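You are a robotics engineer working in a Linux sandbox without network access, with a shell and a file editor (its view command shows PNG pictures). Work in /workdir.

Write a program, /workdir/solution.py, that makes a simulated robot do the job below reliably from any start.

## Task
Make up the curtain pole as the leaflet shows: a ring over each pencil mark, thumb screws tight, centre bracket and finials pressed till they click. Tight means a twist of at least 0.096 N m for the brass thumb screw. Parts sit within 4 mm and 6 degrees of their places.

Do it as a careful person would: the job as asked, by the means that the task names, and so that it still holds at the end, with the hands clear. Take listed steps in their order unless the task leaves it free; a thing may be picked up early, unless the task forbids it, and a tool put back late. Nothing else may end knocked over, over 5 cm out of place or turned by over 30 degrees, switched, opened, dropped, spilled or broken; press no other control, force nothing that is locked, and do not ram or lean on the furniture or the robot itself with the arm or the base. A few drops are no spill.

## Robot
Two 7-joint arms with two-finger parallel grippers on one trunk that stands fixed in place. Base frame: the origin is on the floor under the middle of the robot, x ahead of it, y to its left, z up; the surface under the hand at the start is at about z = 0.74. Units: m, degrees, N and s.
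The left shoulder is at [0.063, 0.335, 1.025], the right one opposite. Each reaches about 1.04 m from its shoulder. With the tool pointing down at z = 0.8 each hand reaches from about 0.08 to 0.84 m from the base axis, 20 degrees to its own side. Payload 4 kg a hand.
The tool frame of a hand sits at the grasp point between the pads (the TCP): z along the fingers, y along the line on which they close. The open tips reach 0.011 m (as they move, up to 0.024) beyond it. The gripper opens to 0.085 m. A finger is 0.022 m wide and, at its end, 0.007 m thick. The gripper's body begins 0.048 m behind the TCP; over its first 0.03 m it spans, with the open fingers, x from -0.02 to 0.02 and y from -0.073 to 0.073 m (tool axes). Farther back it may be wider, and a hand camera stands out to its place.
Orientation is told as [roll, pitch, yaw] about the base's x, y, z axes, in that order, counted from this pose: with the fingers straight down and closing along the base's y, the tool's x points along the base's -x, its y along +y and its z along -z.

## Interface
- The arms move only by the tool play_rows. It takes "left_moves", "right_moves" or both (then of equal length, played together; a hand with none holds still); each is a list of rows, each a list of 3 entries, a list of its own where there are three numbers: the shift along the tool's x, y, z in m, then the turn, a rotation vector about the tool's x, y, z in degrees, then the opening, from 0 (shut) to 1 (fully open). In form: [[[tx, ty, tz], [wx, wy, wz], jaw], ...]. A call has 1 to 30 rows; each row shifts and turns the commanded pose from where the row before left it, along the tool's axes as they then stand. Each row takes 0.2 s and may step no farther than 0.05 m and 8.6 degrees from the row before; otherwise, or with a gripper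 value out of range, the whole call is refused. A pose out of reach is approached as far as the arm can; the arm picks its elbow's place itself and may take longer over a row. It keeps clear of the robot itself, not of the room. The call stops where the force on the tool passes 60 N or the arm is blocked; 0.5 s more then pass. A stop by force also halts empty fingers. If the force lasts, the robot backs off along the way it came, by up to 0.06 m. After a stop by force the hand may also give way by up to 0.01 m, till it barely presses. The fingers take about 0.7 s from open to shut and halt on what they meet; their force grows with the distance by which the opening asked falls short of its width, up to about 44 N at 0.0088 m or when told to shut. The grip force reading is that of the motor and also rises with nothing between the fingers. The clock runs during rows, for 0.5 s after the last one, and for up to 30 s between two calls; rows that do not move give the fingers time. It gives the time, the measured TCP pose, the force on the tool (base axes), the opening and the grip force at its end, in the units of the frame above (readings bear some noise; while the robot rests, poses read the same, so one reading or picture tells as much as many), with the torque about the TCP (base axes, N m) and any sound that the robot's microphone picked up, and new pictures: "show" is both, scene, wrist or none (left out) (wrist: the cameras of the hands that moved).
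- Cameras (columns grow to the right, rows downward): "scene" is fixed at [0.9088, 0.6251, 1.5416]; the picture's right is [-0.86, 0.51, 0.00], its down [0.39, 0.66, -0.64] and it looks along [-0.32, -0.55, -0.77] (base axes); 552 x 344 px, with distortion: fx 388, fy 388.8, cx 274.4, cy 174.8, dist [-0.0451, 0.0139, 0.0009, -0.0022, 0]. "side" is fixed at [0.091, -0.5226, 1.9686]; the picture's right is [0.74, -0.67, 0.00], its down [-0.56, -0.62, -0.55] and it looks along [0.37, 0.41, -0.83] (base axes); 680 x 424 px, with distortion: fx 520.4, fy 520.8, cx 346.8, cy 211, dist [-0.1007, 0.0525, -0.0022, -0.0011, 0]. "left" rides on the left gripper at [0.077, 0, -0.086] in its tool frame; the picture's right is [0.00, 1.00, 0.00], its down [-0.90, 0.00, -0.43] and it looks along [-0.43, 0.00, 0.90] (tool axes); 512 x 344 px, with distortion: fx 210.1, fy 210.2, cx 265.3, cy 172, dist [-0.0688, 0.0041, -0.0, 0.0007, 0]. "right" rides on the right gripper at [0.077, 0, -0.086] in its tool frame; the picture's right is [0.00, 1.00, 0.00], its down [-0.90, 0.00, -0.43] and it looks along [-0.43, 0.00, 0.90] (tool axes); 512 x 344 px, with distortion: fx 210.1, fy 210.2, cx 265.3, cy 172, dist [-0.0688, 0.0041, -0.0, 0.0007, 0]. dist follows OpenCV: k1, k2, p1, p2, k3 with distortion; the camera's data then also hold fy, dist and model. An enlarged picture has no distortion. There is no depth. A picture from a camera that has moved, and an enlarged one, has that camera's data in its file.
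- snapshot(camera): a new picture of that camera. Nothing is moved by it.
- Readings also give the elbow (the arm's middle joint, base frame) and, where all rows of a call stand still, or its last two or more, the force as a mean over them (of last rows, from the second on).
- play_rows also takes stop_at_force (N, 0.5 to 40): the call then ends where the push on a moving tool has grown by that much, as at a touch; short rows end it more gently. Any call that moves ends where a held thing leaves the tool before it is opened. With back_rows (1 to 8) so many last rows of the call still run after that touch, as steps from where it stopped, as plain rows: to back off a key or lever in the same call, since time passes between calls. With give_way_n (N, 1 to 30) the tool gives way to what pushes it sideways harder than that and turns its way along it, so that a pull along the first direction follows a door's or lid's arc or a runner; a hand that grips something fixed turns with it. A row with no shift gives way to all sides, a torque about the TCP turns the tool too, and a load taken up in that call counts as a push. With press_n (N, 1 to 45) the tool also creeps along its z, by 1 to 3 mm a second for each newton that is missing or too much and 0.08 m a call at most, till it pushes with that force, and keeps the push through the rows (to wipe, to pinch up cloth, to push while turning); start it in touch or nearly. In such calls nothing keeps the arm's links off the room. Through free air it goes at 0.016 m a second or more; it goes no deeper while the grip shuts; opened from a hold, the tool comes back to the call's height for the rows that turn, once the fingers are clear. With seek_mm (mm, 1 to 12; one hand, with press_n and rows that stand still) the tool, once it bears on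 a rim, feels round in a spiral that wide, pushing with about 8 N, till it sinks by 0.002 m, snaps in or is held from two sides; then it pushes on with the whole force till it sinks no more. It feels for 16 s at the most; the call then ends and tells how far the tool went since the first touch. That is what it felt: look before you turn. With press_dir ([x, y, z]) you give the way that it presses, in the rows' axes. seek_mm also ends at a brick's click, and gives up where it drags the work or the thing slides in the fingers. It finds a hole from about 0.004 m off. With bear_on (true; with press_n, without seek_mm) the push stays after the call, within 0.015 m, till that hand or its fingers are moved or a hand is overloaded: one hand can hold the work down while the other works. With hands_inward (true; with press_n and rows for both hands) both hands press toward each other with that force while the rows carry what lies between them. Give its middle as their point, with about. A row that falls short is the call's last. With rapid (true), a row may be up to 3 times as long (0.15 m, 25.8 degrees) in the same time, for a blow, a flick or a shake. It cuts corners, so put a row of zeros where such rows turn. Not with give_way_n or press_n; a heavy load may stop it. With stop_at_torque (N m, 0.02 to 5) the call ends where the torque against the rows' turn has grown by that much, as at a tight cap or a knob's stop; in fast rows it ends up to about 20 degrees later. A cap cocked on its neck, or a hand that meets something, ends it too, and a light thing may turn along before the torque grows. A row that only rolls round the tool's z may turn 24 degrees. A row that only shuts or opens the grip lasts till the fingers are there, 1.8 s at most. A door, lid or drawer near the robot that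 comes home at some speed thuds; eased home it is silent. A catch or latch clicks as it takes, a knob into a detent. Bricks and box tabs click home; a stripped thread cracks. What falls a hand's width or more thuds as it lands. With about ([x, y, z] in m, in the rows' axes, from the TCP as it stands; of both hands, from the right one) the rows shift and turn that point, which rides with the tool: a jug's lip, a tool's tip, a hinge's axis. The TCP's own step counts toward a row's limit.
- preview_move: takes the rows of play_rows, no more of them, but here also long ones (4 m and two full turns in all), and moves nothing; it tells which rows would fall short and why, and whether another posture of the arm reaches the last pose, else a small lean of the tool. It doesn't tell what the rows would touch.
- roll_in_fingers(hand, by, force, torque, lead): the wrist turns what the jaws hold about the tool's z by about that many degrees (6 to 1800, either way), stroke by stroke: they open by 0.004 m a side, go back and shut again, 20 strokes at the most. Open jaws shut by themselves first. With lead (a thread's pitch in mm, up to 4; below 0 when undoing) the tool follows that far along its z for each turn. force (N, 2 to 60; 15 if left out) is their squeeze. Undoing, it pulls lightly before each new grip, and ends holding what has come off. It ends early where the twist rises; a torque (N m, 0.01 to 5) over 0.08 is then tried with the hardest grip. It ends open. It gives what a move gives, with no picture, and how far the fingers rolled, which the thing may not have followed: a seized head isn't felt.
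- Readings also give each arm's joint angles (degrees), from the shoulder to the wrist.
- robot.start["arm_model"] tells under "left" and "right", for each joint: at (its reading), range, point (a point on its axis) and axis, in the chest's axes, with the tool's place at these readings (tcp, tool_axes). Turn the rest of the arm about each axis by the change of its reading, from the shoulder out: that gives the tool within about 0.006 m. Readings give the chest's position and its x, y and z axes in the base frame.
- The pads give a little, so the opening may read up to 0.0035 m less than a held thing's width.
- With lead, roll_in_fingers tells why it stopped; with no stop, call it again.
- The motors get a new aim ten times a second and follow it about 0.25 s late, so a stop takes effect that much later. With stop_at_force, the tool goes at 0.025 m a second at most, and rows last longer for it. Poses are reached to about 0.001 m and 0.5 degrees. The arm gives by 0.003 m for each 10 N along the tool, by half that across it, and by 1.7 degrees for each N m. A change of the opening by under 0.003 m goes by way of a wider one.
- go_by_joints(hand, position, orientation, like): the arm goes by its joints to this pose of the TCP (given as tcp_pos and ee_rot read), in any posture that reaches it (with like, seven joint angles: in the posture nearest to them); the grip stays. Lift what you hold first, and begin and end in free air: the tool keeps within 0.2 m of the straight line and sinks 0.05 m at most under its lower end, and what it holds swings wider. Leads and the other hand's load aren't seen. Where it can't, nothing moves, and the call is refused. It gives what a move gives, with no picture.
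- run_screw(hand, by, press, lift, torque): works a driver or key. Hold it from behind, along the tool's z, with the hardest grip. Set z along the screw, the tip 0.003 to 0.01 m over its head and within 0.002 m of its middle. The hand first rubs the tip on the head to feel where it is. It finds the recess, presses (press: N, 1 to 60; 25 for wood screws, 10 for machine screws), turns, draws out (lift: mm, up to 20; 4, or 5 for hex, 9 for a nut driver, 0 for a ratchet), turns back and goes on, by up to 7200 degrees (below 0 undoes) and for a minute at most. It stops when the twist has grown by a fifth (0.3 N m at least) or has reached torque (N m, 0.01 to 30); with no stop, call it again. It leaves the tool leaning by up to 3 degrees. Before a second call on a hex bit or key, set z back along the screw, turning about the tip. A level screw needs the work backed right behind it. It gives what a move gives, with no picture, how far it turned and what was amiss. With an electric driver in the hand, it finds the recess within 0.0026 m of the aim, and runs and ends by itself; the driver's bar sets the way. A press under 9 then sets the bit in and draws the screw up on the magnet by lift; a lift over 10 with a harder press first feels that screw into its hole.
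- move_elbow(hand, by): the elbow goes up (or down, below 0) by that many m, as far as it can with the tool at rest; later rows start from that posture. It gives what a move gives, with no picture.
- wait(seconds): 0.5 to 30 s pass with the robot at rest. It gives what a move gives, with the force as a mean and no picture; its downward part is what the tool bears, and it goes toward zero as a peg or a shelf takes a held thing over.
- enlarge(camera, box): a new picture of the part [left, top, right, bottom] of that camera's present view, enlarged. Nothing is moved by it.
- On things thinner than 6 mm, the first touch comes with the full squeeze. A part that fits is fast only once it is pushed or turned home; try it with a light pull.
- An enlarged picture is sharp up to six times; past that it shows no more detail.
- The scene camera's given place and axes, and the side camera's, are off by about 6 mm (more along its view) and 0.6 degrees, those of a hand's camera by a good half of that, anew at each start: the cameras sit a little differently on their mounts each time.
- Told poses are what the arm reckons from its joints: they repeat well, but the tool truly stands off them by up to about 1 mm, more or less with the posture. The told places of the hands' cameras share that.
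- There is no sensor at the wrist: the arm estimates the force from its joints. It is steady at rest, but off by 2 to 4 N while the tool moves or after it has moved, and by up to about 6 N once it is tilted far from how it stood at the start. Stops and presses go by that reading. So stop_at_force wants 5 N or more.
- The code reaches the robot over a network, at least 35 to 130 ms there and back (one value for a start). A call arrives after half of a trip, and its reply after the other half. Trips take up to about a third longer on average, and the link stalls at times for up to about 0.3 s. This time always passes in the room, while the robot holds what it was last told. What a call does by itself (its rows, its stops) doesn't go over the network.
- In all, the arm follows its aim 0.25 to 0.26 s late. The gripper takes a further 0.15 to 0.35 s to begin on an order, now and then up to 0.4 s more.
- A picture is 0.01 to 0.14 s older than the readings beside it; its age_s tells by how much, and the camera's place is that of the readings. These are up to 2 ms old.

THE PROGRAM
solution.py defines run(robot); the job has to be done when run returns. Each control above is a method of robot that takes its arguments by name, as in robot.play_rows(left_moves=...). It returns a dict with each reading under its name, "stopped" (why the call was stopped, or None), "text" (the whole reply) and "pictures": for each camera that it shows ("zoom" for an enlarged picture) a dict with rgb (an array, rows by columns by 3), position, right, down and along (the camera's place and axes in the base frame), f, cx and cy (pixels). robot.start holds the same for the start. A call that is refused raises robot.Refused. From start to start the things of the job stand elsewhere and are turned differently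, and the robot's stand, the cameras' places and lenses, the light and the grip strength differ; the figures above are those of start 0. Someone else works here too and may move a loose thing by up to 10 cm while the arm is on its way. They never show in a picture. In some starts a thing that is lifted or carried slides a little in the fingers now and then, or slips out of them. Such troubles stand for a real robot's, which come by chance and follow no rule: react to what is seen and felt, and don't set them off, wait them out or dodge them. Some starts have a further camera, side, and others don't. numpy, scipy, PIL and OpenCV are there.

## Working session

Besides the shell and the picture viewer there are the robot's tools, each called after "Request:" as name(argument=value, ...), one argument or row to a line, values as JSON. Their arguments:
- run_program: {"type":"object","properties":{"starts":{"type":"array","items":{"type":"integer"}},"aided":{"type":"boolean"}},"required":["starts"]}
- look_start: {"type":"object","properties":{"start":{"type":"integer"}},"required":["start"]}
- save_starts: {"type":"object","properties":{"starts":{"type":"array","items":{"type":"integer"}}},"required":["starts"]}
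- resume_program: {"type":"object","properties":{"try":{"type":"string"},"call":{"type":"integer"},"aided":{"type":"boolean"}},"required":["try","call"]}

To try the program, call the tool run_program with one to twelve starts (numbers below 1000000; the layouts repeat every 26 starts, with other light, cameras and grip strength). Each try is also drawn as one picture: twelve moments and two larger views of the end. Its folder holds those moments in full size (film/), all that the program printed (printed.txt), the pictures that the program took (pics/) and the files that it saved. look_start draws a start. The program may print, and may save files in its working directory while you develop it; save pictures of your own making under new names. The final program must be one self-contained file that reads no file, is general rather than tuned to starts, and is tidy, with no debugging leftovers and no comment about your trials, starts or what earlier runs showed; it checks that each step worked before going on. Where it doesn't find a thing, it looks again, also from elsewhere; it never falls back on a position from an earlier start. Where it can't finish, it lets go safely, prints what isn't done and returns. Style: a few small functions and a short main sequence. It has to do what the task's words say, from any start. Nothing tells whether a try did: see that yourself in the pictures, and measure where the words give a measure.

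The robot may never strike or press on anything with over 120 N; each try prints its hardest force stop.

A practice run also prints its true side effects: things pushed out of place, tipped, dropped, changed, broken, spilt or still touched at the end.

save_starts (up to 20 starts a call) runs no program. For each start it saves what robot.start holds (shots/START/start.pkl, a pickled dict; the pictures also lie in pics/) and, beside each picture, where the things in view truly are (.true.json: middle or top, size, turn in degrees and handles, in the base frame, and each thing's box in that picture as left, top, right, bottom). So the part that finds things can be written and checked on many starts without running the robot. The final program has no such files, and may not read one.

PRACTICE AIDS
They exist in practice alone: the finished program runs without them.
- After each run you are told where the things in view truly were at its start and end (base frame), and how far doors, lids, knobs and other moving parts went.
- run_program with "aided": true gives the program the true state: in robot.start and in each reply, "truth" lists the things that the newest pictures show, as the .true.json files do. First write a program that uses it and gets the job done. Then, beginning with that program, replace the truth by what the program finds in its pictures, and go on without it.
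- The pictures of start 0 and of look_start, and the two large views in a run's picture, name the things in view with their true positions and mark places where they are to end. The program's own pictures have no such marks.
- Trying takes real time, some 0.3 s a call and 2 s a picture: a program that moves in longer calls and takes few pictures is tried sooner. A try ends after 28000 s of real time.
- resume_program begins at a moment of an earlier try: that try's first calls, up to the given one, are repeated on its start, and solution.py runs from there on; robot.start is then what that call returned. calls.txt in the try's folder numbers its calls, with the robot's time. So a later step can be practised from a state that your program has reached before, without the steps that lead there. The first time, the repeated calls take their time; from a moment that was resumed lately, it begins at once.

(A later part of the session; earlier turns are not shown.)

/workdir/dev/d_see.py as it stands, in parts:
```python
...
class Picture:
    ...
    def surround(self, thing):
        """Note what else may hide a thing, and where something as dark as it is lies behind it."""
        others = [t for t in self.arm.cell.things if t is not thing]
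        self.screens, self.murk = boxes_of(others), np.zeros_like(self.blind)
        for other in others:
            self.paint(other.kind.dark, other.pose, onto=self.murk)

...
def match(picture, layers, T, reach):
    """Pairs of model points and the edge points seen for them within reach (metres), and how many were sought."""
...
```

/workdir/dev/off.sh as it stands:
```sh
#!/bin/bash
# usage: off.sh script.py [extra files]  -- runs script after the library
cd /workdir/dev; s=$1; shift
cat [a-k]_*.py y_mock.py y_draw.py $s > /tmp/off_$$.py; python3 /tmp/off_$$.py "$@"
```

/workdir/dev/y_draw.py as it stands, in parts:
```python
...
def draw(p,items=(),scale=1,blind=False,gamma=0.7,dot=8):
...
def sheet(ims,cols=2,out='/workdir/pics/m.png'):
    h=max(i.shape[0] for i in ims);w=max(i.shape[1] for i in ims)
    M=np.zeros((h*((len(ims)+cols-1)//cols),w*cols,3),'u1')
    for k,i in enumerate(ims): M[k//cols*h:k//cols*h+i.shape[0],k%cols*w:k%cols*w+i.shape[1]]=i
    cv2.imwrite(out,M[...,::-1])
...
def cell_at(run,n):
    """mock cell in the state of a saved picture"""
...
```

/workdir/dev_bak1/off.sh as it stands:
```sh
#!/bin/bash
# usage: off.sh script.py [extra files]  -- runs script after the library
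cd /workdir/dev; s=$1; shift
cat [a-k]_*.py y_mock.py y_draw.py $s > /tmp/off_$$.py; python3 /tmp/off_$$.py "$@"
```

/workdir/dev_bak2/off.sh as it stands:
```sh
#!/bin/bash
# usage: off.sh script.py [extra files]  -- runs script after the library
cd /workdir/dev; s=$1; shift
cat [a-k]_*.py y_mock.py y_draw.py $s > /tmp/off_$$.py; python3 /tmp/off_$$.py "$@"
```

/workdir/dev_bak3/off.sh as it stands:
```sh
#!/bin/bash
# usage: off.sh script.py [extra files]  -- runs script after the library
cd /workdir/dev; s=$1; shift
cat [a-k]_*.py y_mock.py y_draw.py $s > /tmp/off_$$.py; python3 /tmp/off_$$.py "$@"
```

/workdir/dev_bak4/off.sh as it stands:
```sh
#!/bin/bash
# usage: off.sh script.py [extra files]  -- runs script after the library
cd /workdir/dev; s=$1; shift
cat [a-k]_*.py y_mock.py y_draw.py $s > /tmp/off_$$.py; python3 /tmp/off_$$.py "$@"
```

```bash
cd /workdir/dev; cat i_steps.py
```

```text
# ---------------------------------------------------------------- places on the batten (end is 1 or -1, along its y)

POLE_START, POLE_END, SLEEVE_MIDDLE, SHOE_STOP = 0.002, 0.204, 0.02, 0.1945
DROOP = 2.3          # degrees by which a half pole hangs in the centre bracket until its end bracket carries it
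THREAD, THREAD_LENGTH = 6 * 360, 0.006     # from a thumb screw's first touch to its seat
FLUTES = 24
HANGING = POLE_RADIUS + RING_WIRE - RING_RADIUS


def facing(end):
    return turn(Z, 90 - 90 * end)


def sleeve(end):
    """The frame about which a half pole tilts; y points to the pole's tip."""
    return facing(end) @ shift(0, SLEEVE_MIDDLE, POLE_AXIS)


def pole_place(end, droop=0.0):
    return sleeve(end) @ turn(X, -droop) @ shift(y=POLE_START - SLEEVE_MIDDLE)


def screw_place(end, to_go=0.0):
    return shift(0, SLEEVE_MIDDLE * end, POLE_AXIS + POLE_RADIUS + THREAD_LENGTH * to_go / THREAD)


def around(pole, y, drop=0.0):
    """The place of a ring that is around a seated pole, at this distance along the batten."""
    start, along = pole.local[:3, 3], pole.local[:3, 1]
    return pose(start + along * (y - start[1]) / along[1] + drop * Z)


def seated_at(cell, kind, place):
    middle = pose(kind.middle)
    return next((t for t in cell.seated(kind) if apart(t.place @ middle, place @ middle)[0] < 0.012), None)


def pole_at(cell, end):
    return seated_at(cell, POLE, pole_place(end))


def arm_at(cell, end):
    return cell.arms["left" if end > 0 else "right"]


def rehang_rings(cell, end):
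    """The rings follow their half pole."""
    pole = pole_at(cell, end)
    for ring in cell.seated(RING):
        if ring.place[1, 3] * end > 0:
            ring.local, ring.place = (around(pole, T[1, 3], HANGING) for T in (ring.local, ring.place))


def check_pole(arms, end, droop_spread=0.3):
    """Look at a seated half pole, which has some play in its sleeve."""
    cell = arms[0].cell
    pole, swung = pole_at(cell, end), [turn(Z, degrees * e) for degrees in (1.2, 2.4) for e in ENDS]
    pictures = [arm.look(apply(pole.pose, box((0, 130, 0), (16, 180, 16)))) for arm in arms]
    fits = fits_from(pictures, pole, (0.4, 2, 0.4, droop_spread, 0, 1), cell.batten.pose @ sleeve(end), swung)
    pole.missing = not accept(pole, *fits[0])
    expect(not pole.missing, "the half pole is not in its place")
    rehang_rings(cell, end)


# ---------------------------------------------------------------- pressing, holding down and checking

def hand_boxes(T, gap):
    """The room that a hand takes, roughly."""
    return [(T @ shift(x, 0, z), size) for x, z, size in (
        (0, 0.005, (0.03, gap + 0.03, 0.045)), (0, -0.05, (0.042, 0.6 * gap + 0.085, 0.07)),
        (0, -0.2, (0.088, 0.088, 0.24)), (0.07, -0.135, (0.07, 0.09, 0.125)))]


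def bring_tips(arm, points, direction, beside):
    """Bring the shut fingers just short of one of these points of the work, to push along a direction (batten
    frame), clear of the other hand at the poses `beside`. Gives the poses by which to go back."""
    cell = arm.cell
    toward = [cell.batten.pose @ pose(point, Rotation.align_vectors(direction, -Z)[0].as_matrix()) for point in points]
    tips = [T @ Grip((0, 0, 0.007), heading, lean, 0, 0, -0.009 * (lean > 0)).pose
            for T in toward for lean in (0, 20, 35, 50) for heading in range(0, 360, 30)]
    moves = [([T @ shift(z=-0.06), T, T], [0, 0]) for T in tips]
    room = [(T, np.add(size, 0.04)) for tool in beside for T, size in hand_boxes(tool, arm.other.gap)]
    cost, k = easiest(arm, moves, cell.obstacles(more=room))
    expect(np.isfinite(cost), "no room to press on the work")
    arm.open_to(0)
    arm.travel(*moves[k][0])
    arm.go(moves[k][0][-1])
    return moves[k][0][1::-1]


@contextlib.contextmanager
def held_down(arm, end, beside=()):
    """While this arm pushes along the batten at one end, the other holds it down toward the other end."""
    helper = arm.other
    points = [(0, -0.238 * end, PLATE_TOP), (-0.02, -0.238 * end, PLATE_TOP), (-0.028, -0.13 * end, 0.022)]
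    back = bring_tips(helper, points, -Z, [arm.pose, *beside])
    helper.bear_down(25)
    try:
        yield
    finally:
        helper.move(shift(z=0.03) @ helper.pose)
        helper.aim = helper.pose
    helper.go(back[-1])


def press_till_click(arm, part, direction, forces):
    """Press along a direction, harder each time, until the part has been heard to click."""
    for newtons in forces:
        if not part.fast:
            arm.push(direction, newtons)


def push_with_tips(arm, part, point, direction, forces):
    """Push a seated part home by a point of it: gently, and then with these forces until it clicks."""
    back = bring_tips(arm, [apply(part.local, point)], direction, [arm.other.pose])
    arm.cell.pressed = part
    arm.push(direction, 8, slack=0.012 + apart(part.local, part.place)[0])
    press_till_click(arm, part, direction, forces)
    arm.go(*back)


def push_inward(cell, part, point, end, forces=()):
    arm = arm_at(cell, end)
    arm.park()
    with held_down(arm, end):
        push_with_tips(arm, part, point, -end * Y, forces)


def look_over(cell, y):
    """Bring the nearer hand's camera before this place along the batten; gives the arm."""
    target = apply(cell.batten.pose, (0, y, 0.07))
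    arm = arm_at(cell, target[1] + 0.06)
    arm.other.park()
    view = viewpoint(target, yaw_of(cell.batten.pose), 55, 0.22)
    if np.any(np.greater(apart(arm.pose, view), (0.05, 10))):
        arm.travel(view)
    return arm


def sits(arm, part, lenient=False):
    """Whether a part is seen within 3 mm of its place along the batten, near it otherwise, and hardly turned."""
    middle = apply(part.place, part.kind.middle)
    check_batten(arm, middle[1])
    picture = arm.look(apply(part.pose, part.kind.corners), 0.012)
    spread = (1.5, 3, 1, 3, 0, 5) if part.kind is RING else (1.5, 3, 1, 1, 1, 1)
    frame = arm.cell.batten.pose @ pose(apply(part.local, part.kind.middle))
    part.missing = not accept(part, *fits_from([picture], part, spread, frame, NEARBY)[0])
    expect(not part.missing, f"the {part.kind.name} is not to be seen in its place")
    sure = part.kind is not RING or see_seam(picture, part)
    error, degrees = apply(part.local, part.kind.middle) - middle, apart(part.local, part.place)[1]
    log('    PLACE', part.kind.name, sure, np.round(error * 1000, 1), np.round(rotvec(part.local @ inv(part.place)), 1))
    return abs(error[1]) < 0.003 and np.linalg.norm(error) < 0.007 and (degrees < 15 if lenient else degrees < 5 and sure)


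def confirm(cell, part, mend):
    """Look at a part that has been left on the batten, and mend its seat if need be.
    A ring that is still slightly rolled after that does not hold up the job."""
    for tries_left in (3, 2, 1, 0):
        if sits(look_over(cell, apply(part.place, part.kind.middle)[1]), part, part.kind is RING and not tries_left):
            part.local = part.place
            return
        expect(tries_left, f"the {part.kind.name} is not in its place")
        mend()


def slide_in(arm, start, home, direction, newtons):
    """Slide the load from one pose on the batten to another, a little past it, and see that it got there."""
    arm.cell.pressed = arm.load
    for _ in range(3):
        line_up(arm, start)
        arm.move(tool_for(arm, pose(0.003 * direction) @ home), speed=0.025, stop_at_force=newtons)
        if arm.load.fast:
            return
        check_batten(arm, home[1, 3])
        check_grip(arm)
        see_load(arm)
        log('    SHORT', (home[:3, 3] - on_batten(arm.cell, arm.load)[:3, 3]) * 1000)
        if (home[:3, 3] - on_batten(arm.cell, arm.load)[:3, 3]) @ direction < 0.003:
            return
    raise Trouble(f"the {arm.load.kind.name} does not go in")


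# ---------------------------------------------------------------- the leaflet's steps
# Each step does what is still to be done of it, and then looks at the result.

def make_room(cell):
    """Parts that the growing work would hem in are first moved to where the hands can get at them."""
    work = Thing(WORK, np.eye(4))
    work.carrier = cell.batten
    for thing in cell.loose(SCREW) + cell.loose(END) + cell.loose(FINIAL):
        ways = [Way(rating, arm, grip) for arm in cell.arms.values() for rating, grip in rated_grips(thing.kind, spare=True)]
        cell.things.append(work)
        later, places = way_from(thing, thing.pose, ways).cost, resting_places(cell, thing)
        cell.things.remove(work)
        if later > way_from(thing, thing.pose, ways).cost + 12:
            way = way_by_relay(thing, ways, places, 1)
            if way is not NO_WAY:
                carry(way)
                set_down(way.arm, way.path[0])


def fit_centre_bracket(cell):
    home = shift(z=PLATE_TOP)
    if not seated_at(cell, CENTRE, home):
        start = shift(z=0.022) @ home
        arm = fetch(cell, CENTRE, [start, home])
        slide_in(arm, start, shift(z=0.003) @ home, -Z, 8)
        press_till_click(arm, arm.load, -Z, (12, 20))
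        let_go(arm, cell.batten, home)
    bracket = seated_at(cell, CENTRE, home)

    def press():
        push_with_tips(look_over(cell, 0), bracket, (0, 0, BLOCK_TOP - PLATE_TOP), -Z, (15, 28, 40))

    confirm(cell, bracket, press)
    if not bracket.fast:
        press()
    expect(bracket.fast, "the centre bracket has not clicked")


def fit_pole(cell, end):
    home = pole_place(end)
    if not pole_at(cell, end):
        start = home @ shift(y=0.042)
        arm = fetch(cell, POLE, [start, home], [arm_at(cell, end)])
        with held_down(arm, end, [tool_for(arm, home)]):
            slide_in(arm, start, home, -end * Y, 14)
            arm.load.place = pole_place(end, DROOP)
            let_go(arm, cell.batten, arm.load.place)
    pole = pole_at(cell, end)
    confirm(cell, pole, lambda: push_inward(cell, pole, (0, 0.216, 0), end))


def start_screw(cell, end):
    """Stand a thumb screw in its hole and give it the first part of a turn."""
    resting = screw_place(end, THREAD)
    start = shift(z=0.009) @ resting
    arm = fetch(cell, SCREW, [start, resting, resting @ turn(Z, -20), resting @ turn(Z, -40)])
    arm.load.place = screw_place(end)
    for _ in range(3):
        line_up(arm, start)
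        arm.move(tool_for(arm, shift(z=-0.005) @ resting), speed=0.01, stop_at_force=5)
        height = on_batten(cell, arm.load)[2, 3] - resting[2, 3]
        log('    screw rests at', height * 1000)
        if height < 0.0014:
            break
    arm.move(*[tool_for(arm, shift(z=height - 0.002) @ resting @ turn(Z, -a)) for a in range(0, 41, 8)])
    let_go(arm, cell.batten, screw_place(end, THREAD - 40))


def flute_phase(picture, screw):
    """Where the flutes of a screw's knob stand, as an angle in which a whole turn is one flute."""
    a = np.linspace(0, 2 * np.pi, 240, endpoint=False)
    rim = np.stack([np.c_[r * np.cos(a), r * np.sin(a), np.full(len(a), 0.0217)] for r in (0.0085, 0.009, 0.0095)])
    uv = picture.pixels(apply(picture.view @ screw.pose, rim))
    level = np.log(picture.colours(uv).sum(2) + 10)
    level -= ndimage.uniform_filter1d(level, len(a) // FLUTES, mode="wrap")
    return np.degrees(np.angle(np.sum(level * ~picture.under(picture.blind, uv) * np.exp(1j * FLUTES * a))))


def swings(cell, end, heading, grip, degrees):
    """Tool poses that turn a seated screw clockwise, about this heading of the hand."""
    steps = np.linspace(degrees / 2, -degrees / 2, int(degrees / 8.4) + 2)
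    return [cell.batten.pose @ screw_place(end) @ turn(Z, heading + a) @ grip.pose for a in steps]


def stroke(arm, tools):
    """Grip the knob, turn it through these tool poses, let go and swing back."""
    arm.open_to(0)
    expect(abs(arm.gap - SCREW.grips[0].width) < 0.003, "the fingers have missed the thumb screw")
    arm.move(*tools[1:], spin=45)
    arm.opening = 0.028
    arm.play(arm.still() + arm.rows(tools[-2::-1], 0.1, 45))


def see_knob(arm, screw):
    """Follow the batten, which may shift a little under the strokes, by the knob between the fingers."""
    picture = arm.look(apply(screw.pose, (0, 0, 0.018)), 0.02)
    local = screw.local
    screw.missing = not refit([picture], screw, (5, 5, 0.1, 0.1, 0.1, 0), 0.007)
    expect(not screw.missing, "the thumb screw is not in its hole")
    drift, phase = screw.pose @ inv(local) @ inv(arm.cell.batten.pose), flute_phase(picture, screw)
    arm.cell.batten.pose, screw.local = drift @ arm.cell.batten.pose, local
    return phase


def reach_knob(cell, screw, end):
    """Bring a hand over a screw's knob; gives the arm, and the heading and grip that suit the strokes."""
    choices = [(arm, heading, grip) for arm in cell.arms.values() for heading in range(-60, 61, 15) for grip in SCREW.grips[:3]]
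    moves = [swings(cell, end, heading, grip, 80)[::2] for _, heading, grip in choices]
    obstacles = cell.obstacles([screw])
    costs = [c[0].cost([m[0] @ shift(z=-0.06)] + m, [0.028] * len(m), obstacles) for c, m in zip(choices, moves)]
    expect(np.isfinite(min(costs)), "no room to turn the thumb screw")
    (arm, heading, grip), tools = choices[np.argmin(costs)], moves[np.argmin(costs)]
    arm.other.park()
    arm.travel(tools[0] @ shift(z=-0.06), *tools)
    arm.open_to(0.034)
    check_batten(arm, 0)
    see_knob(arm, screw)
    arm.go(swings(cell, end, heading, grip, 80)[0])
    return arm, heading, grip


def tighten_screw(cell, screw, end):
    """Turn a started screw with long strokes to near its seat, then with short ones until the pads, at their
    hardest grip, slip on the knob twice running: that takes about twice the twist that counts as tight."""
    arm, heading, grip = reach_knob(cell, screw, end)
    to_go = min((screw.local[2, 3] - screw.place[2, 3]) / THREAD_LENGTH, 1) * THREAD
    for count in range(int(to_go - 100) // 80):
        if count % 6 == 0:
            see_knob(arm, screw)
            arm.settle(swings(cell, end, heading, grip, 80)[0])
        stroke(arm, swings(cell, end, heading, grip, 80))
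        screw.local = screw_place(end, to_go - 80 * (count + 1))
    slips, short = 0, 1.5 * 360 / FLUTES
    arm.go(*swings(cell, end, heading + 25, grip, 30), swings(cell, end, heading, grip, short)[0])
    phase = see_knob(arm, screw)
    for _ in range(int(1.2 * THREAD / short)):
        arm.settle(swings(cell, end, heading, grip, short)[0])
        stroke(arm, swings(cell, end, heading, grip, short))
        before, phase = phase, see_knob(arm, screw)
        slips = slips + 1 if abs((phase - before + 180) % 360 - 180) < 50 else 0
        log('    flute', round((phase - before) % 360), slips)
        if slips == 2:
            screw.local, screw.fast = screw.place, True
            break
    arm.go(arm.aim @ shift(z=-0.06))
    expect(screw.fast, "the thumb screw does not get tight")


def fit_screw(cell, end):
    if not seated_at(cell, SCREW, screw_place(end)):
        start_screw(cell, end)
    screw = seated_at(cell, SCREW, screw_place(end))
    if not screw.fast:
        tighten_screw(cell, screw, end)
    confirm(cell, screw, lambda: tighten_screw(cell, screw, end))


def lower_ring(arm, end, y, drop=0.0):
    """Take the ring, which is around the pole, to this place along it, and let it go once it bears on the pole.
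    Let go above the pole or to one side of it, it would roll, and its eyelet would not hang straight down."""
    pole = pole_at(arm.cell, end)
    arm.go(tool_for(arm, around(pole, y, drop)), speed=0.08)
    check_load(arm)
    check_batten(arm, y)
    check_pole([arm], end)
    bearing = around(pole, y, HANGING - 0.001)
    check_reach(arm, [around(pole, y, drop), bearing])
    arm.go(tool_for(arm, bearing), speed=0.02)
    for _ in range(4):
        error = inv(bearing) @ on_batten(arm.cell, arm.load)
        roll = rotvec(error)[1] + np.degrees(error[0, 3] / (RING_RADIUS - RING_WIRE))
        log('    READY', np.round(error[:3, 3] * 1000, 2), np.round(rotvec(error), 1), round(roll, 1))
        if abs(roll) < 1.2 and abs(error[1, 3]) < 0.0012 and abs(error[2, 3]) < 0.0006:
            break
        arm.trim(tool_for(arm, bearing))
    arm.load.place = around(pole, y, HANGING)
    let_go(arm, arm.cell.batten, arm.load.place)


def shift_ring(cell, ring, end, y):
    """Ease a ring that hangs amiss just off the pole, and hang it anew; whatever happens, it is left on the pole."""
    pole, drop = pole_at(cell, end), HANGING + 0.0025
    path = [cell.batten.pose @ T for T in (ring.local, around(pole, ring.local[1, 3], drop), around(pole, y, drop))]
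    ways = [way_from(ring, ring.pose, [way]) for way in ways_to_bring(ring, path, list(cell.arms.values()))]
    way = cheapest(way for way in ways if way.here is way.there)
    expect(way is not NO_WAY, "no room to shift the ring")
    grasp(way)
    try:
        way.arm.go(tool_for(way.arm, around(pole, on_batten(cell, ring)[1, 3], drop)), speed=0.03)
        lower_ring(way.arm, end, y, drop)
    finally:
        if way.arm.load:
            let_go(way.arm, cell.batten, on_batten(cell, ring))


def hang_ring(cell, end, mark):
    pole, y = pole_at(cell, end), mark * end
    if not seated_at(cell, RING, around(pole, y, HANGING)):
        arm = fetch(cell, RING, [around(pole, 0.24 * end), around(pole, y), around(pole, y, HANGING + 0.0006)])
        check_pole([arm], end)
        arm.go(tool_for(arm, around(pole, 0.24 * end)))
        lower_ring(arm, end, y)
    ring = seated_at(cell, RING, around(pole, y, HANGING))
    confirm(cell, ring, lambda: shift_ring(cell, ring, end, y))


@contextlib.contextmanager
def held_level(arm, end, beside):
    """While this arm works at the pose `beside`, the other takes the drooping pole between two rings and levels it."""
    cell, helper, pole = arm.cell, arm.other, pole_at(arm.cell, end)
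    point = np.array([0, (MARKS[0] + MARKS[1]) / 2 - POLE_START, 0])
    holds = [pose(point) @ turn(Y, -roll * end) @ Grip((0, 0, 0), -90, -skew, 0.016, 0.008).pose
             for skew in (15, 0, 30) for roll in (70, 55, 40)]
    moves = [([pole.pose @ hold @ shift(z=-0.06), pole.pose @ hold], [0.03]) for hold in holds]
    cost, k = easiest(helper, moves, cell.obstacles([pole], hand_boxes(beside, arm.gap)))
    expect(np.isfinite(cost), "no room to lift the half pole")
    helper.open_to(0.03)
    helper.travel(*moves[k][0])
    check_pole([helper, arm], end, 0.5)
    helper.settle(pole.pose @ holds[k])
    for opening in (0.0215, 0.018, 0.0145, 0):       # by steps, since a jerk would roll the rings
        helper.open_to(opening)
    in_hand = inv(helper.pose) @ pole.pose
    pole.pose = helper.pose @ shift(y=-apply(in_hand, point)[1]) @ in_hand
    for _ in range(3):
        pivot, in_hand = cell.batten.pose @ sleeve(end), inv(helper.pose) @ pole.pose
        lift = pose(R=Rotation.align_vectors(Y, (inv(pivot) @ pole.pose)[:3, 1])[0].as_matrix())
        helper.settle(pivot @ lift @ inv(pivot) @ helper.pose)
        pole.pose = helper.pose @ in_hand
        check_pole([helper, arm], end, 1)
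        if apart(around(pole, POLE_END * end), shift(0, POLE_END * end, POLE_AXIS))[0] < 0.001:
            break
    yield
    helper.open_to(0.03)
    helper.go(helper.pose @ shift(z=-0.06))


def slide_into_shoe(arm, end, start, home):
    """Lower the end bracket onto the batten beyond the pole's tip, and slide it over the pole into its shoe."""
    for _ in range(3):
        line_up(arm, start)
        arm.move(tool_for(arm, shift(z=-0.008) @ start), speed=0.008, stop_at_force=6)
        sunk = on_batten(arm.cell, arm.load)[2, 3] - PLATE_TOP - 0.0005
        arm.move(tool_for(arm, shift(0, -0.003 * end, sunk) @ home), speed=0.02, stop_at_force=10)
        check_batten(arm, 0.17 * end)
        check_grip(arm)
        if on_batten(arm.cell, arm.load)[1, 3] * end < SHOE_STOP + 0.008:
            return
        arm.go(tool_for(arm, shift(z=-0.004) @ start), speed=0.04)
    raise Trouble("the end bracket does not go into its shoe")


def fit_end_bracket(cell, end):
    home = shift(0, SHOE_STOP * end, PLATE_TOP)
    if not seated_at(cell, END, home):
        start = shift(0, 0.04 * end, 0.004) @ home
        beyond = shift(y=0.016 * end) @ start
        arm = fetch(cell, END, [beyond, start, shift(z=-0.004) @ start, home], [arm_at(cell, end)])
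        with held_level(arm, end, tool_for(arm, home)):
            arm.go(tool_for(arm, beyond))
            slide_into_shoe(arm, end, start, home)
        let_go(arm, cell.batten, home)
    bracket, pole = seated_at(cell, END, home), pole_at(cell, end)
    pole.local = pole.place = pole_place(end, 0.3)
    rehang_rings(cell, end)
    confirm(cell, bracket, lambda: push_inward(cell, bracket, (0, 0.007 * end, 0.02), end))


def fit_finial(cell, end):
    home = facing(end) @ shift(0, POLE_END, POLE_AXIS) @ turn(X, -90)
    if not seated_at(cell, FINIAL, home):
        start = home @ shift(z=0.022)
        arm = fetch(cell, FINIAL, [start, home], [arm_at(cell, end)])
        with held_down(arm, end, [tool_for(arm, home)]):
            slide_in(arm, start, home @ shift(z=0.003), -end * Y, 8)
            press_till_click(arm, arm.load, -end * Y, (10, 14))
            let_go(arm, cell.batten, home)
    finial = seated_at(cell, FINIAL, home)

    def press():
        push_inward(cell, finial, (0, 0, 0.05), end, (12, 18))

    confirm(cell, finial, press)
    if not finial.fast:
        press()
    expect(finial.fast, "the finial has not clicked")
```

```bash
cd /workdir/dev; cat z_dev.py m_full.py y_mock.py y_draw.py y_seq.txt
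```

```text
# ---- development aids
import pickle, sys, time, traceback, base64, zlib, builtins
np.set_printoptions(precision=4, suppress=True, linewidth=190)
LOG = open('log.txt', 'w', buffering=1)
def log(*a): builtins.print(*a, file=LOG)
class Dev: watch = False; torque = False; quiet = False; calls = 0; pics = 0; tag = ''; cell = None; t0 = time.time()
_call = Cell.call
def _logged(self, control, **k):
    Dev.cell = self
    try: r = _call(self, control, **k); Dev.calls += 1
    except self.robot.Refused as e:
        log('  REFUSED', control, k.get('hand'), np.round(k.get('position', 0), 3), np.round(k.get('orientation', 0)), np.round(k.get('like', 0)), 'from', self.reply.get(str(k.get('hand')) + '_joint angles'), e); raise
    if control not in ('enlarge', 'snapshot'):
        h = k.get('hand') or ('left' if 'left_moves' in k else 'right')
        extra = {a: b for a, b in r.items() if a not in KNOWN and 'allow' not in a and 'mean' not in a and 'still' not in a}
        opts = {a: np.round(b, 2).tolist() if not isinstance(b, (bool, str)) else b for a, b in k.items() if 'moves' not in a and a not in ('hand', 'position', 'orientation', 'like')}
        c = lambda v: str(v).replace(',', '')
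        opts.pop('press_dir', 0)
        log(f"  #{Dev.calls} {r.get('time_s')} {control[:2]} {h[0]}{len(k.get(h + '_moves', []))} {opts or ''}", c(r.get(h + '_tcp_pos')), c(r.get(h + '_ee_rot')), 'F', c(r.get(h + '_mean force', r.get(h + '_wrist_force'))), 'M' + c(r.get(h + '_ft_torque')) if Dev.torque else '', 'g', r.get(h + '_finger_gap'), r.get(h + '_grip_force'),
            np.round(r.get(h + '_joint angles')).astype(int).tolist() if control[:2] == 'go' else '', r['stopped'] or '', extra or '')
        if Dev.watch: tr(self, 'ring')
    return r
Cell.call = _logged
_picture = Arm.picture
def _counted(self, frame):
    Dev.calls += 1; return _picture(self, frame)
Arm.picture = _counted
KNOWN = {'stopped', 'text', 'time_s', 'pictures', 'truth', 'chest position', 'chest axes'} | {f'{h}_{n}' for h in ('left', 'right') for n in ('tcp_pos', 'ee_rot', 'wrist_force', 'ft_torque', 'finger_gap', 'grip_force', 'joint angles', 'elbow')}
_pinit = Picture.__init__
def _pic(self, data, arm):
    _pinit(self, data, arm); Dev.pics += 1
    self.name = f'p{Dev.calls + 0:04d}'
    things = [(t.kind.name, t.pose, 'hand' if isinstance(t.carrier, Arm) else 'batten' if t.carrier else None) for t in arm.cell.things]
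    d = dict(data, side=arm.side, gap=arm.gap, camera=arm.camera, things=things, T=arm.pose, q=arm.read('joint angles'), other_q=arm.other.read('joint angles'), other_T=arm.other.pose, bounds=dict(table=arm.cell.table, front=arm.cell.front, left=arm.cell.left, right=arm.cell.right), truth=arm.cell.reply.get('truth'))
    d['rgb'] = cv2.imencode('.png', data['rgb'])[1]
    pickle.dump(d, open(self.name + '.pkl', 'wb'))
Picture.__init__ = _pic
_fit = fit
FITS = []
def fit(pictures, thing, spread, reach, frame=None, **k):
    r = _fit(pictures, thing, spread, reach, frame, **k)
    F = thing.pose if frame is None else frame
    D = inv(F) @ r[0] @ inv(thing.pose) @ F
    if not Dev.quiet:
        log(f"    fit {thing.kind.name} {[p.name for p in pictures][:2]} d={np.round(D[:3, 3] * 1000, 2)} r={np.round(rotvec(D), 2)} q={r[1]:.2f} n={r[2]} at {r[0][:3, 3]}")
        FITS.append(([p.name for p in pictures], thing.kind.name, thing.pose, r[0]))
    return r
def scene(cell, name, P=None, size=0.15, cam='scene'):
    lens = cell.robot.start['pictures'].get(cam) or START_LENS[cam]
    c = np.array([lens['right'], lens['down'], lens['along']]) @ (np.array(P) - lens['position']); u = np.array([lens['cx'], lens['cy']]) + lens['f'] * c[:2] / c[2]; w = size / c[2] * lens['f'] / 2
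    H, W = lens['rgb'].shape[:2]
    r = cell.call('enlarge', camera=cam, box=[int(max(0, u[0] - 1.6 * w)), int(max(0, u[1] - w)), int(min(W, u[0] + 1.6 * w)), int(min(H, u[1] + w))])
    cv2.imwrite(name + '.png', r['pictures']['zoom']['rgb'][..., ::-1])
def truth(cell, *names):
    r = cell.call('snapshot', camera='side'); t = r.get('truth') or []
    log('TRUTH', [(x['name'], x['centre'], x['yaw'], x['tilt']) for x in t if any(n in x['name'] for n in names)])
def save_state(cell, name):
    ix = {id(t): i for i, t in enumerate(cell.things)}
    st = dict(things=[(t.kind.name, t.local, t.carrier.side if isinstance(t.carrier, Arm) else ix.get(id(t.carrier))) for t in cell.things], more=[(t.place, t.missing, t.fast) for t in cell.things],
              arms={s: {k: (v if k != 'grip' or v is None else v.__dict__) for k, v in a.__dict__.items() if k not in ('cell', 'pose')} for s, a in cell.arms.items()},
              cell={k: v for k, v in cell.__dict__.items() if k not in ('robot', 'reply', 'arms', 'things', 'batten', 'pressed')}, calls=Dev.calls,
              lens={c: {k: (v if k != 'rgb' else np.zeros(v.shape[:2] + (0,))) for k, v in p.items()} for c, p in cell.robot.start['pictures'].items()})
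    pickle.dump(st, open(f'state_{name}.pkl', 'wb')); log('STATE', name, 'call', Dev.calls, 'time', cell.reply['time_s'], 'real', round(time.time() - Dev.t0))
def load_state(robot, text):
    st = pickle.loads(zlib.decompress(base64.b64decode(text)))
    robot.start['pictures'] = st['lens']
    cell = Cell(robot); K = {v.name: v for v in globals().values() if isinstance(v, Kind)}
    cell.things = [Thing(K[n], T) for n, T, c in st['things']]
    for t, (n, T, c) in zip(cell.things, st['things']): t.carrier = cell.arms[c] if isinstance(c, str) else None if c is None else cell.things[c]
    for t, m in zip(cell.things, st['more']): t.place, t.missing, t.fast = m
    cell.batten = next((t for t in cell.things if t.kind is BATTEN), None)
    for s, a in st['arms'].items(): cell.arms[s].__dict__.update(a)
    for a in cell.arms.values():
        if a.grip: d = a.grip; a.grip = Grip((0, 0, 0), 0, 0, 0, 0); a.grip.__dict__.update(d)
    cell.__dict__.update(st['cell']); Dev.calls = st['calls']
    return cell
def guarded(body):
    def run(robot):
        try: body(robot)
        except Exception: log(traceback.format_exc()); builtins.print(traceback.format_exc()[-200:])
        pickle.dump(FITS, open('fits.pkl', 'wb')); log('END real', round(time.time() - Dev.t0), 'calls', Dev.calls, 'pics', Dev.pics)
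    return run
KINDS={'oak batten':BATTEN,'centre bracket':CENTRE,'end bracket':END,'half pole':POLE,'brass thumb screw':SCREW,'brass ball finial':FINIAL,'brass curtain ring':RING}
def from_truth(tt):
    things=[]
    for t in tt:
        k=KINDS.get(t['name']); x,y,z=t['centre']
        if k is None: continue
        if k is BATTEN: T=standing(x,y,TABLE,(t['yaw']+180)%180-90)
        elif k is POLE: T=standing(x,y,TABLE+IN_CRADLE,(t['yaw']+90)%180-90)
        elif k is RING: T=standing(x,y,TABLE+IN_RACK,(t['yaw']+180)%180-90)
        elif k is SCREW and t['tilt']>150: T=standing(x,y,TABLE+0.022)@turn(X,180)
        else: T=standing(x,y,TABLE,t['yaw']+90)
        things.append(Thing(k,T))
    poles=sorted([t for t in things if t.kind is POLE],key=lambda t:t.pose[0,3]); rings=[t for t in things if t.kind is RING]
    if len(poles)==2:
        T=poles[0].pose.copy(); T[:3,3]=(poles[0].pose[:3,3]+poles[1].pose[:3,3])/2; T[2,3]=TABLE; things.append(Thing(CRADLE,T))
        poles[0].pose=poles[0].pose@shift(y=-0.108); poles[1].pose=poles[1].pose@turn(Z,180)@shift(y=-0.108)
    if len(rings)==6:
        T=rings[0].pose.copy(); T[:3,3]=np.mean([r.pose[:3,3] for r in rings],0); T[2,3]=TABLE; things.append(Thing(RACK,T))
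    return things
def aided_things(cell):
    tt=[]
    for cam in ('scene','side','left','right'):
        if cam in cell.robot.start['pictures']:
            for t in cell.call('snapshot',camera=cam).get('truth') or []:
                if not any(o['name']==t['name'] and o['centre']==t['centre'] for o in tt): tt.append(t)
    cell.things=from_truth(tt); cell.batten=next(t for t in cell.things if t.kind is BATTEN)
    ys=[t.pose[1,3] for t in cell.things]; cell.left=max(0.42,max(ys)+0.04); cell.right=min(-0.54,min(ys)-0.04)
    log([t.kind.name for t in cell.things])
def where(cell,thing):
    T=inv(cell.batten.pose)@thing.pose; log('    AT',thing.kind.name,np.round(T[:3,3]*1000,1),'y',np.round(T[:3,1],3),'z',np.round(T[:3,2],3))
def tr(cell,*names,cam='scene'):
    if 'truth' not in cell.robot.start: return
    t=cell.call('snapshot',camera=cam).get('truth')
    if not t: return
    b=[x for x in t if 'batten' in x['name']][0]; B=standing(*b['centre'][:2],TABLE,(b['yaw']+180)%180-90)
    log('      TRUE batten',b['centre'],b['yaw'],[(x['name'][-6:],np.round(apply(inv(B),x['centre'])*1000,1).tolist(),round((x['yaw']-b['yaw']+90)%180-90,1),x['tilt']) for x in t if any(n in x['name'] for n in names) and x['centre'][2]>0.79])
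def done(cell, name, action, *arguments):
    try:
        action(*arguments)
    except (Trouble, cell.robot.Refused, np.linalg.LinAlgError) as trouble:
        log('TROUBLE', name, trouble, [f'{f.name}:{f.lineno}' for f in traceback.extract_tb(trouble.__traceback__)[1:-1]]); builtins.print('TROUBLE', name, str(trouble)[:50])
        save_state(cell, f'trouble{Dev.calls}')
        if 'truth' in cell.robot.start: alltruth(cell)
        return False
    return True
def alltruth(cell):
    tt=[]
    for cam in ('scene','side'):
        if cam in cell.robot.start['pictures']:
            for t in cell.call('snapshot',camera=cam).get('truth') or []:
                if not any(o['name']==t['name'] and o['centre']==t['centre'] for o in tt): tt.append(t)
    log('ALLTRUE',[(t['name'].split()[-1],t['centre'],t['yaw'],t['tilt']) for t in tt])
_plan=plan
def plan(cell,kind,path,arms):
    w=_plan(cell,kind,path,arms); log('  PLAN',kind.name,w.arm.side,'grip',(kind.grips+kind.spare).index(w.grip),round(w.cost,1),'direct' if w.path is path else 'RELAY'); return w
if globals().get('QUICK'):
    def fit_screw(cell,end):
        if not seated_at(cell, SCREW, screw_place(end)): start_screw(cell,end)
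        s=seated_at(cell, SCREW, screw_place(end)); s.missing=False
@guarded
def run(robot):
    cell=load_state(robot,STATE) if 'STATE' in globals() else Cell(robot)
    if getattr(cell,'troubled',0): done(cell,'resume',recover,cell)
    steps=[("finding the parts", get_ready), ("making room", make_room)]+leaflet()+leaflet()*(not globals().get('QUICK'))
    for k,(name,*step) in enumerate(steps):
        if k<getattr(cell,'step',0): continue
        log('STEP',k,name); cell.step=k; cell.troubled=0; save_state(cell,f'{k}'); cell.troubled=1
        if not attempt(cell,name,*step): builtins.print('NOT DONE',name); break
        if k<17: tr(cell,'')
        if k>=globals().get('LAST',99): return
    log('STEP',99,'withdraw'); withdraw(cell); tr(cell,'')
import sys,pickle,types,time
sys.path.insert(0,'/workdir/dev')
from truth import truth as true_things, start as start_of
np.set_printoptions(precision=4,suppress=True,linewidth=170)
class Mock:
    class Refused(Exception): pass
    def __init__(s,n):
        s.start=start_of(n); s.r={k:v for k,v in s.start.items() if k!='pictures'}; s.T={}; s.trace=[]
    def _set(s,h,T,q):
        s.r[h+'_tcp_pos']=T[:3,3].tolist(); s.r[h+'_ee_rot']=Rotation.from_matrix(T[:3,:3]@TOOL_DOWN).as_euler('xyz',degrees=True).tolist(); s.r[h+'_joint angles']=list(q)
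    def _get(s,h): return pose(s.r[h+'_tcp_pos'],Rotation.from_euler('xyz',s.r[h+'_ee_rot'],degrees=True).as_matrix()@TOOL_DOWN)
    def go_by_joints(s,hand,position,orientation,like):
        T=pose(position,Rotation.from_euler('xyz',orientation,degrees=True).as_matrix()@TOOL_DOWN); s._set(hand,T,like); s.trace.append((hand,np.round(position,2).tolist(),np.round(like).astype(int).tolist()))
        return dict(s.r,stopped=None,text='')
    def play_rows(s,left_moves=None,right_moves=None,**k):
        for h,rows in (('left',left_moves),('right',right_moves)):
            if not rows: continue
            T=s._get(h); q=np.array(s.r[h+'_joint angles'])
            for t,w,j in rows:
                T=T@twist(np.r_[t,np.radians(w)]); J,st=postures(h,T); c=np.abs(J-q).max(1)+np.where(np.isinf(st),30,st); q=J[c.argmin()]
            s._set(h,T,q); s.r[h+'_finger_gap']=rows[-1][2]*0.085
        return dict(s.r,stopped=None,text='')
KINDS={'oak batten':BATTEN,'centre bracket':CENTRE,'end bracket':END,'half pole':POLE,'brass thumb screw':SCREW,'brass ball finial':FINIAL,'brass curtain ring':RING}
def from_truth(tt):
    things=[]
    for t in tt:
        k=KINDS.get(t['name']); x,y,z=t['centre']
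        if k is None: continue
        if k is BATTEN: T=standing(x,y,TABLE,(t['yaw']+180)%180-90)
        elif k is POLE: T=standing(x,y,TABLE+IN_CRADLE,(t['yaw']+90)%180-90)
        elif k is RING: T=standing(x,y,TABLE+IN_RACK,(t['yaw']+180)%180-90)
        elif k is SCREW and t['tilt']>150: T=standing(x,y,TABLE+0.022)@turn(X,180)
        else: T=standing(x,y,TABLE,t['yaw']+90)
        things.append(Thing(k,T))
    poles=sorted([t for t in things if t.kind is POLE],key=lambda t:t.pose[0,3]); rings=[t for t in things if t.kind is RING]
    if len(poles)==2:
        T=poles[0].pose.copy(); T[:3,3]=(poles[0].pose[:3,3]+poles[1].pose[:3,3])/2; T[2,3]=TABLE; things.append(Thing(CRADLE,T))
        poles[0].pose=poles[0].pose@shift(y=-0.108); poles[1].pose=poles[1].pose@turn(Z,180)@shift(y=-0.108)
    if len(rings)==6:
        T=rings[0].pose.copy(); T[:3,3]=np.mean([r.pose[:3,3] for r in rings],0); T[2,3]=TABLE; things.append(Thing(RACK,T))
    return things
def mock_cell(n):
    cell=Cell(Mock(n)); cell.things=from_truth(true_things(n)); cell.batten=next(t for t in cell.things if t.kind is BATTEN)
    cell.front=0.5; ys=[t.pose[1,3] for t in cell.things]; cell.left=max(0.42,max(ys)+0.04); cell.right=min(-0.54,min(ys)-0.04)
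    return cell
def why(cell,thing,tools,opening):
    ts=[t for t in cell.things if t is not thing]; ob=cell.obstacles([thing])
    names=[t.kind.name for t in ts for _ in t.kind.room]+['table','left','right','rear','rear']
    g=gaps_to(ob,moved_balls(along_path(tools),hand_balls(opening))); o=np.argsort(g)[:3]
    return [(names[k],round(g[k]*1000,1)) for k in o]
def fake(): return types.SimpleNamespace(camera=CAMERA_AS_TOLD.copy(),gap=0.085,other=types.SimpleNamespace(gap=0.085,pose=shift(0,0,5)))
def load(f,arm=None):
    d=pickle.load(open(f,'rb'))
    if d['rgb'].ndim<3: d['rgb']=cv2.imdecode(d['rgb'],1)
    if arm is None:
        arm=fake(); arm.camera=d.get('camera',arm.camera)
    arm.pose=d['T']
    arm.gap=d.get('gap',0.085); p=Picture(d,arm); p.murk=0*p.blind; p.name=f.split('/')[-1]; p.d=d; return p
def draw(p,items=(),scale=1,blind=False,gamma=0.7,dot=8):
    im=cv2.resize((255*(p.rgb/255)**gamma).astype('u1'),None,fx=scale,fy=scale,interpolation=cv2.INTER_CUBIC)
    if blind:
        cs,_=cv2.findContours(p.blind,cv2.RETR_LIST,cv2.CHAIN_APPROX_NONE); cv2.drawContours(im,[(c*scale).astype(int) for c in cs],-1,(0,128,255),1)
    for layers,T in items:
        pts,n,c=outline(p,layers,T,6.0)
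        for u in p.pixels(apply(p.view@T,pts)): cv2.circle(im,tuple(np.round(((u+0.5)*scale-0.5)*16).astype(int)),dot,(0,255,0),-1,cv2.LINE_AA,4)
    cv2.putText(im,getattr(p,'name',''),(4,14),0,0.5,(255,0,255),1)
    return im
def sheet(ims,cols=2,out='/workdir/pics/m.png'):
    h=max(i.shape[0] for i in ims);w=max(i.shape[1] for i in ims)
    M=np.zeros((h*((len(ims)+cols-1)//cols),w*cols,3),'u1')
    for k,i in enumerate(ims): M[k//cols*h:k//cols*h+i.shape[0],k%cols*w:k%cols*w+i.shape[1]]=i
    cv2.imwrite(out,M[...,::-1])
K={v.name:v for v in list(globals().values()) if isinstance(v,Kind)}
def cell_at(run,n):
    """mock cell in the state of a saved picture"""
    import re
    p=load(f'/workdir/runs/{run}/p{int(n):04d}.pkl'); d=p.d; c=mock_cell(int(re.findall(r'start(\d+)',run)[0])%26)
    c.things=[Thing(K[k],T) for k,T,_ in d['things']]; c.batten=next((t for t in c.things if t.kind is BATTEN),None)
    a=c.arms[d['side']]; c.robot._set(a.side,d['T'],d['q']); c.robot._set(a.other.side,d['other_T'],d['other_q']); c.robot.r[a.side+'_finger_gap']=d['gap']; c.reply.update(c.robot.r)
    for x in c.arms.values(): x.aim=x.pose=x.told_pose()
    a.camera=d['camera']; a.opening=d['gap']; p.arm=a; c.__dict__.update(d.get('bounds',{}))
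    for t,(k,T,cc) in zip(c.things,d['things']):
        if cc=='batten': t.ride(c.batten)
        elif cc=='hand': t.ride(min(c.arms.values(),key=lambda x:apart(x.pose,T)[0]))
    return c,a,p
# offline run of the whole sequence with perfect perception
log=lambda *a:None; tr=where=scene=save_state=lambda *a,**k:None
def refit(*a,**k): return True
Arm.look=lambda *a,**k:None
def check_grip(arm): pass
def see_load(arm): return True
def check_batten(*a,**k): return True
def check_pole(*a,**k): return True
def sits(arm,part,d): return True
def stroke(arm,tools): pass
_bt=bring_tips
def bring_tips(arm,points,d,b):
    r=_bt(arm,points,d,b); L=inv(arm.cell.batten.pose)@r[0]; OUT.append(f'<{L[1,3]*100:.0f} {angle(L[:3,2],-Z):.0f}>'); return r
_ph=[0]
def see_knob(arm,screw): return 0
def _press(self,*a,**k): self.cell.pressed.fast=True
Arm.push=_press
_open=Arm.open_to
def _o(self,o):
    _open(self,o)
    if o==0 and self.grip: self.cell.robot.r[self.side+'_finger_gap']=self.grip.width; self.cell.reply.update(self.cell.robot.r)
Arm.open_to=_o
_gap=Arm.gap
Arm.gap=property(lambda s: s.grip.width if s.load else float(s.read('finger_gap')))
OUT=[]
_plan=plan
def plan(cell,kind,path,arms):
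    t0=time.time(); w=_plan(cell,kind,path,arms); OUT.append(f"{kind.name.split()[0][:2]}{w.arm.side[0].upper()}{(kind.grips+kind.spare).index(w.grip)}:{w.cost:.0f}"+('' if w.path is path else f'>{np.round(w.path[0][:2,3],2)}')+(f'({time.time()-t0:.0f}s)' if time.time()-t0>4 else '')); return w
_sd=set_down
def set_down(arm,T): OUT.append(f'[down {arm.load.kind.name[:3]} {arm.side[0]}{(arm.load.kind.grips+arm.load.kind.spare).index(arm.grip)}]'); _sd(arm,T)
_route=Arm.route
def _r(self,p):
    l=_route(self,p)
    if l is None: OUT.append('noroute:'+'/'.join(f.name for f in __import__('traceback').extract_stack()[-5:-2]))
    return l
Arm.route=_r
def one(n):
    del OUT[:]; t0=time.time(); c=mock_cell(n); c.table=cv2.convexHull(np.vstack([apply(t.pose,t.kind.corners)[:,:2] for t in c.things]).astype(np.float32))
    steps=[(make_room,),(fit_centre_bracket,)]+[(f,e) for f in (fit_pole,fit_screw) for e in (1,-1)]+[(hang_ring,e,m) for e in (1,-1) for m in MARKS]+[(f,e) for f in (fit_end_bracket,fit_finial) for e in (1,-1)]
    try:
        for a in c.arms.values(): a.park()
        for f,*a in steps: f(c,*a)
    except Trouble as e: OUT.append(f'FAIL {f.__name__}{a} {e}')
    return f"{n} {time.time()-t0:.0f}s "+' '.join(OUT)
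if __name__=='__main__':
    import multiprocessing as mp
    with mp.Pool() as p:
        for r in p.imap(one,[int(a) for a in sys.argv[1:]] or range(26)): print(r,flush=True)
```

```bash
cd /workdir/dev; ls ../runs | tail -8; grep -n -B3 -A3 "p1196" ../runs/040_start332/log.txt | cut -c1-260; cat > /tmp/t1.txt <<'E'
log=print
ims=[]
for n in (1196,1272):
    c,a,p=cell_at('040_start332',n); t=a.load
    print(a.gap, t.local)
    p.surround(t)
    im=draw(p,items=[(t.kind.layers,t.pose)],blind=True)
    cs,_=cv2.findContours(p.murk,cv2.RETR_LIST,cv2.CHAIN_APPROX_NONE); cv2.drawContours(im,cs,-1,(255,0,0),1)
    pts,nr,ed,cnt=match(p,t.kind.layers,t.pose,0.002)
    for e in ed: cv2.circle(im,tuple(np.round(e).astype(int)),1,(255,255,0),-1)
    print(len(pts),cnt)
    ims.append(im)
sheet(ims,2,'/workdir/pics/m2.png')
E
OMP_NUM_THREADS=1 ./off.sh /tmp/t1.txt
```

```text
039_start301
039_start306
039_start310
039_start319
040_start321
040_start332
040_start342
040_start351
1844-  #1193 1893.7 pl r4  [0.6764 -0.6857 0.8353] [0.0 69.6 109.4] F [-0.2 -0.3 -0.7]  g 0.0139 22.7   
1845-  #1194 1896.4 go r0  [0.7285 -0.2576 0.9096] [-0.4 70.0 170.0] F [0.7 1.3 1.0]  g 0.0139 23.2 [-14, 60, -48, 115, 147, 76, -136]  
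1846-  #1195 1898.3 go r0  [0.7478 -0.256 0.8446] [-0.4 70.0 170.0] F [0.3 0.7 1.0]  g 0.0139 23.4 [-12, 68, -43, 110, 153, 77, -139]  
1847:    fit end bracket ['p1196'] d=[0.53 0.02 0.1 ] r=[ 0.02 -0.14  0.02] q=0.30 n=66 at [ 0.7612 -0.2585  0.8093]
1848:    fit end bracket ['p1196'] d=[ 0.75  0.   -0.06] r=[ 0.   -0.25  0.07] q=0.27 n=67 at [ 0.761  -0.2585  0.8096]
1849-TROUBLE right end bracket the end bracket has shifted in the fingers ['fit_end_bracket:2029', 'fetch:1557', 'check_load:1455']
1850-STATE trouble1196 call 1196 time 1898.3 real 1925
1851-ALLTRUE [('batten', [0.805, -0.012, 0.758], -100.0, 0), ('pole', [0.824, 0.097, 0.829], 170.0, 90), ('bracket', [0.838, 0.18, 0.803], -100.0, 0), ('pole', [0.786, -0.121, 0.827], 0.0, 92), ('bracket', [0.761, -0.259, 0.848], -10.0, 0), ('ring', [0.779, -0
0.0139 [[ 0.3452  0.002   0.9385 -0.029 ]
 [ 0.0058 -1.     -0.      0.0002]
 [ 0.9385  0.0054 -0.3452  0.0248]
 [ 0.      0.      0.      1.    ]]
43 65
0.0139 [[ 0.3414 -0.0012  0.9399 -0.0294]
 [-0.003  -1.     -0.0002 -0.0001]
 [ 0.9399 -0.0027 -0.3414  0.0249]
 [ 0.      0.      0.      1.    ]]
43 64
```

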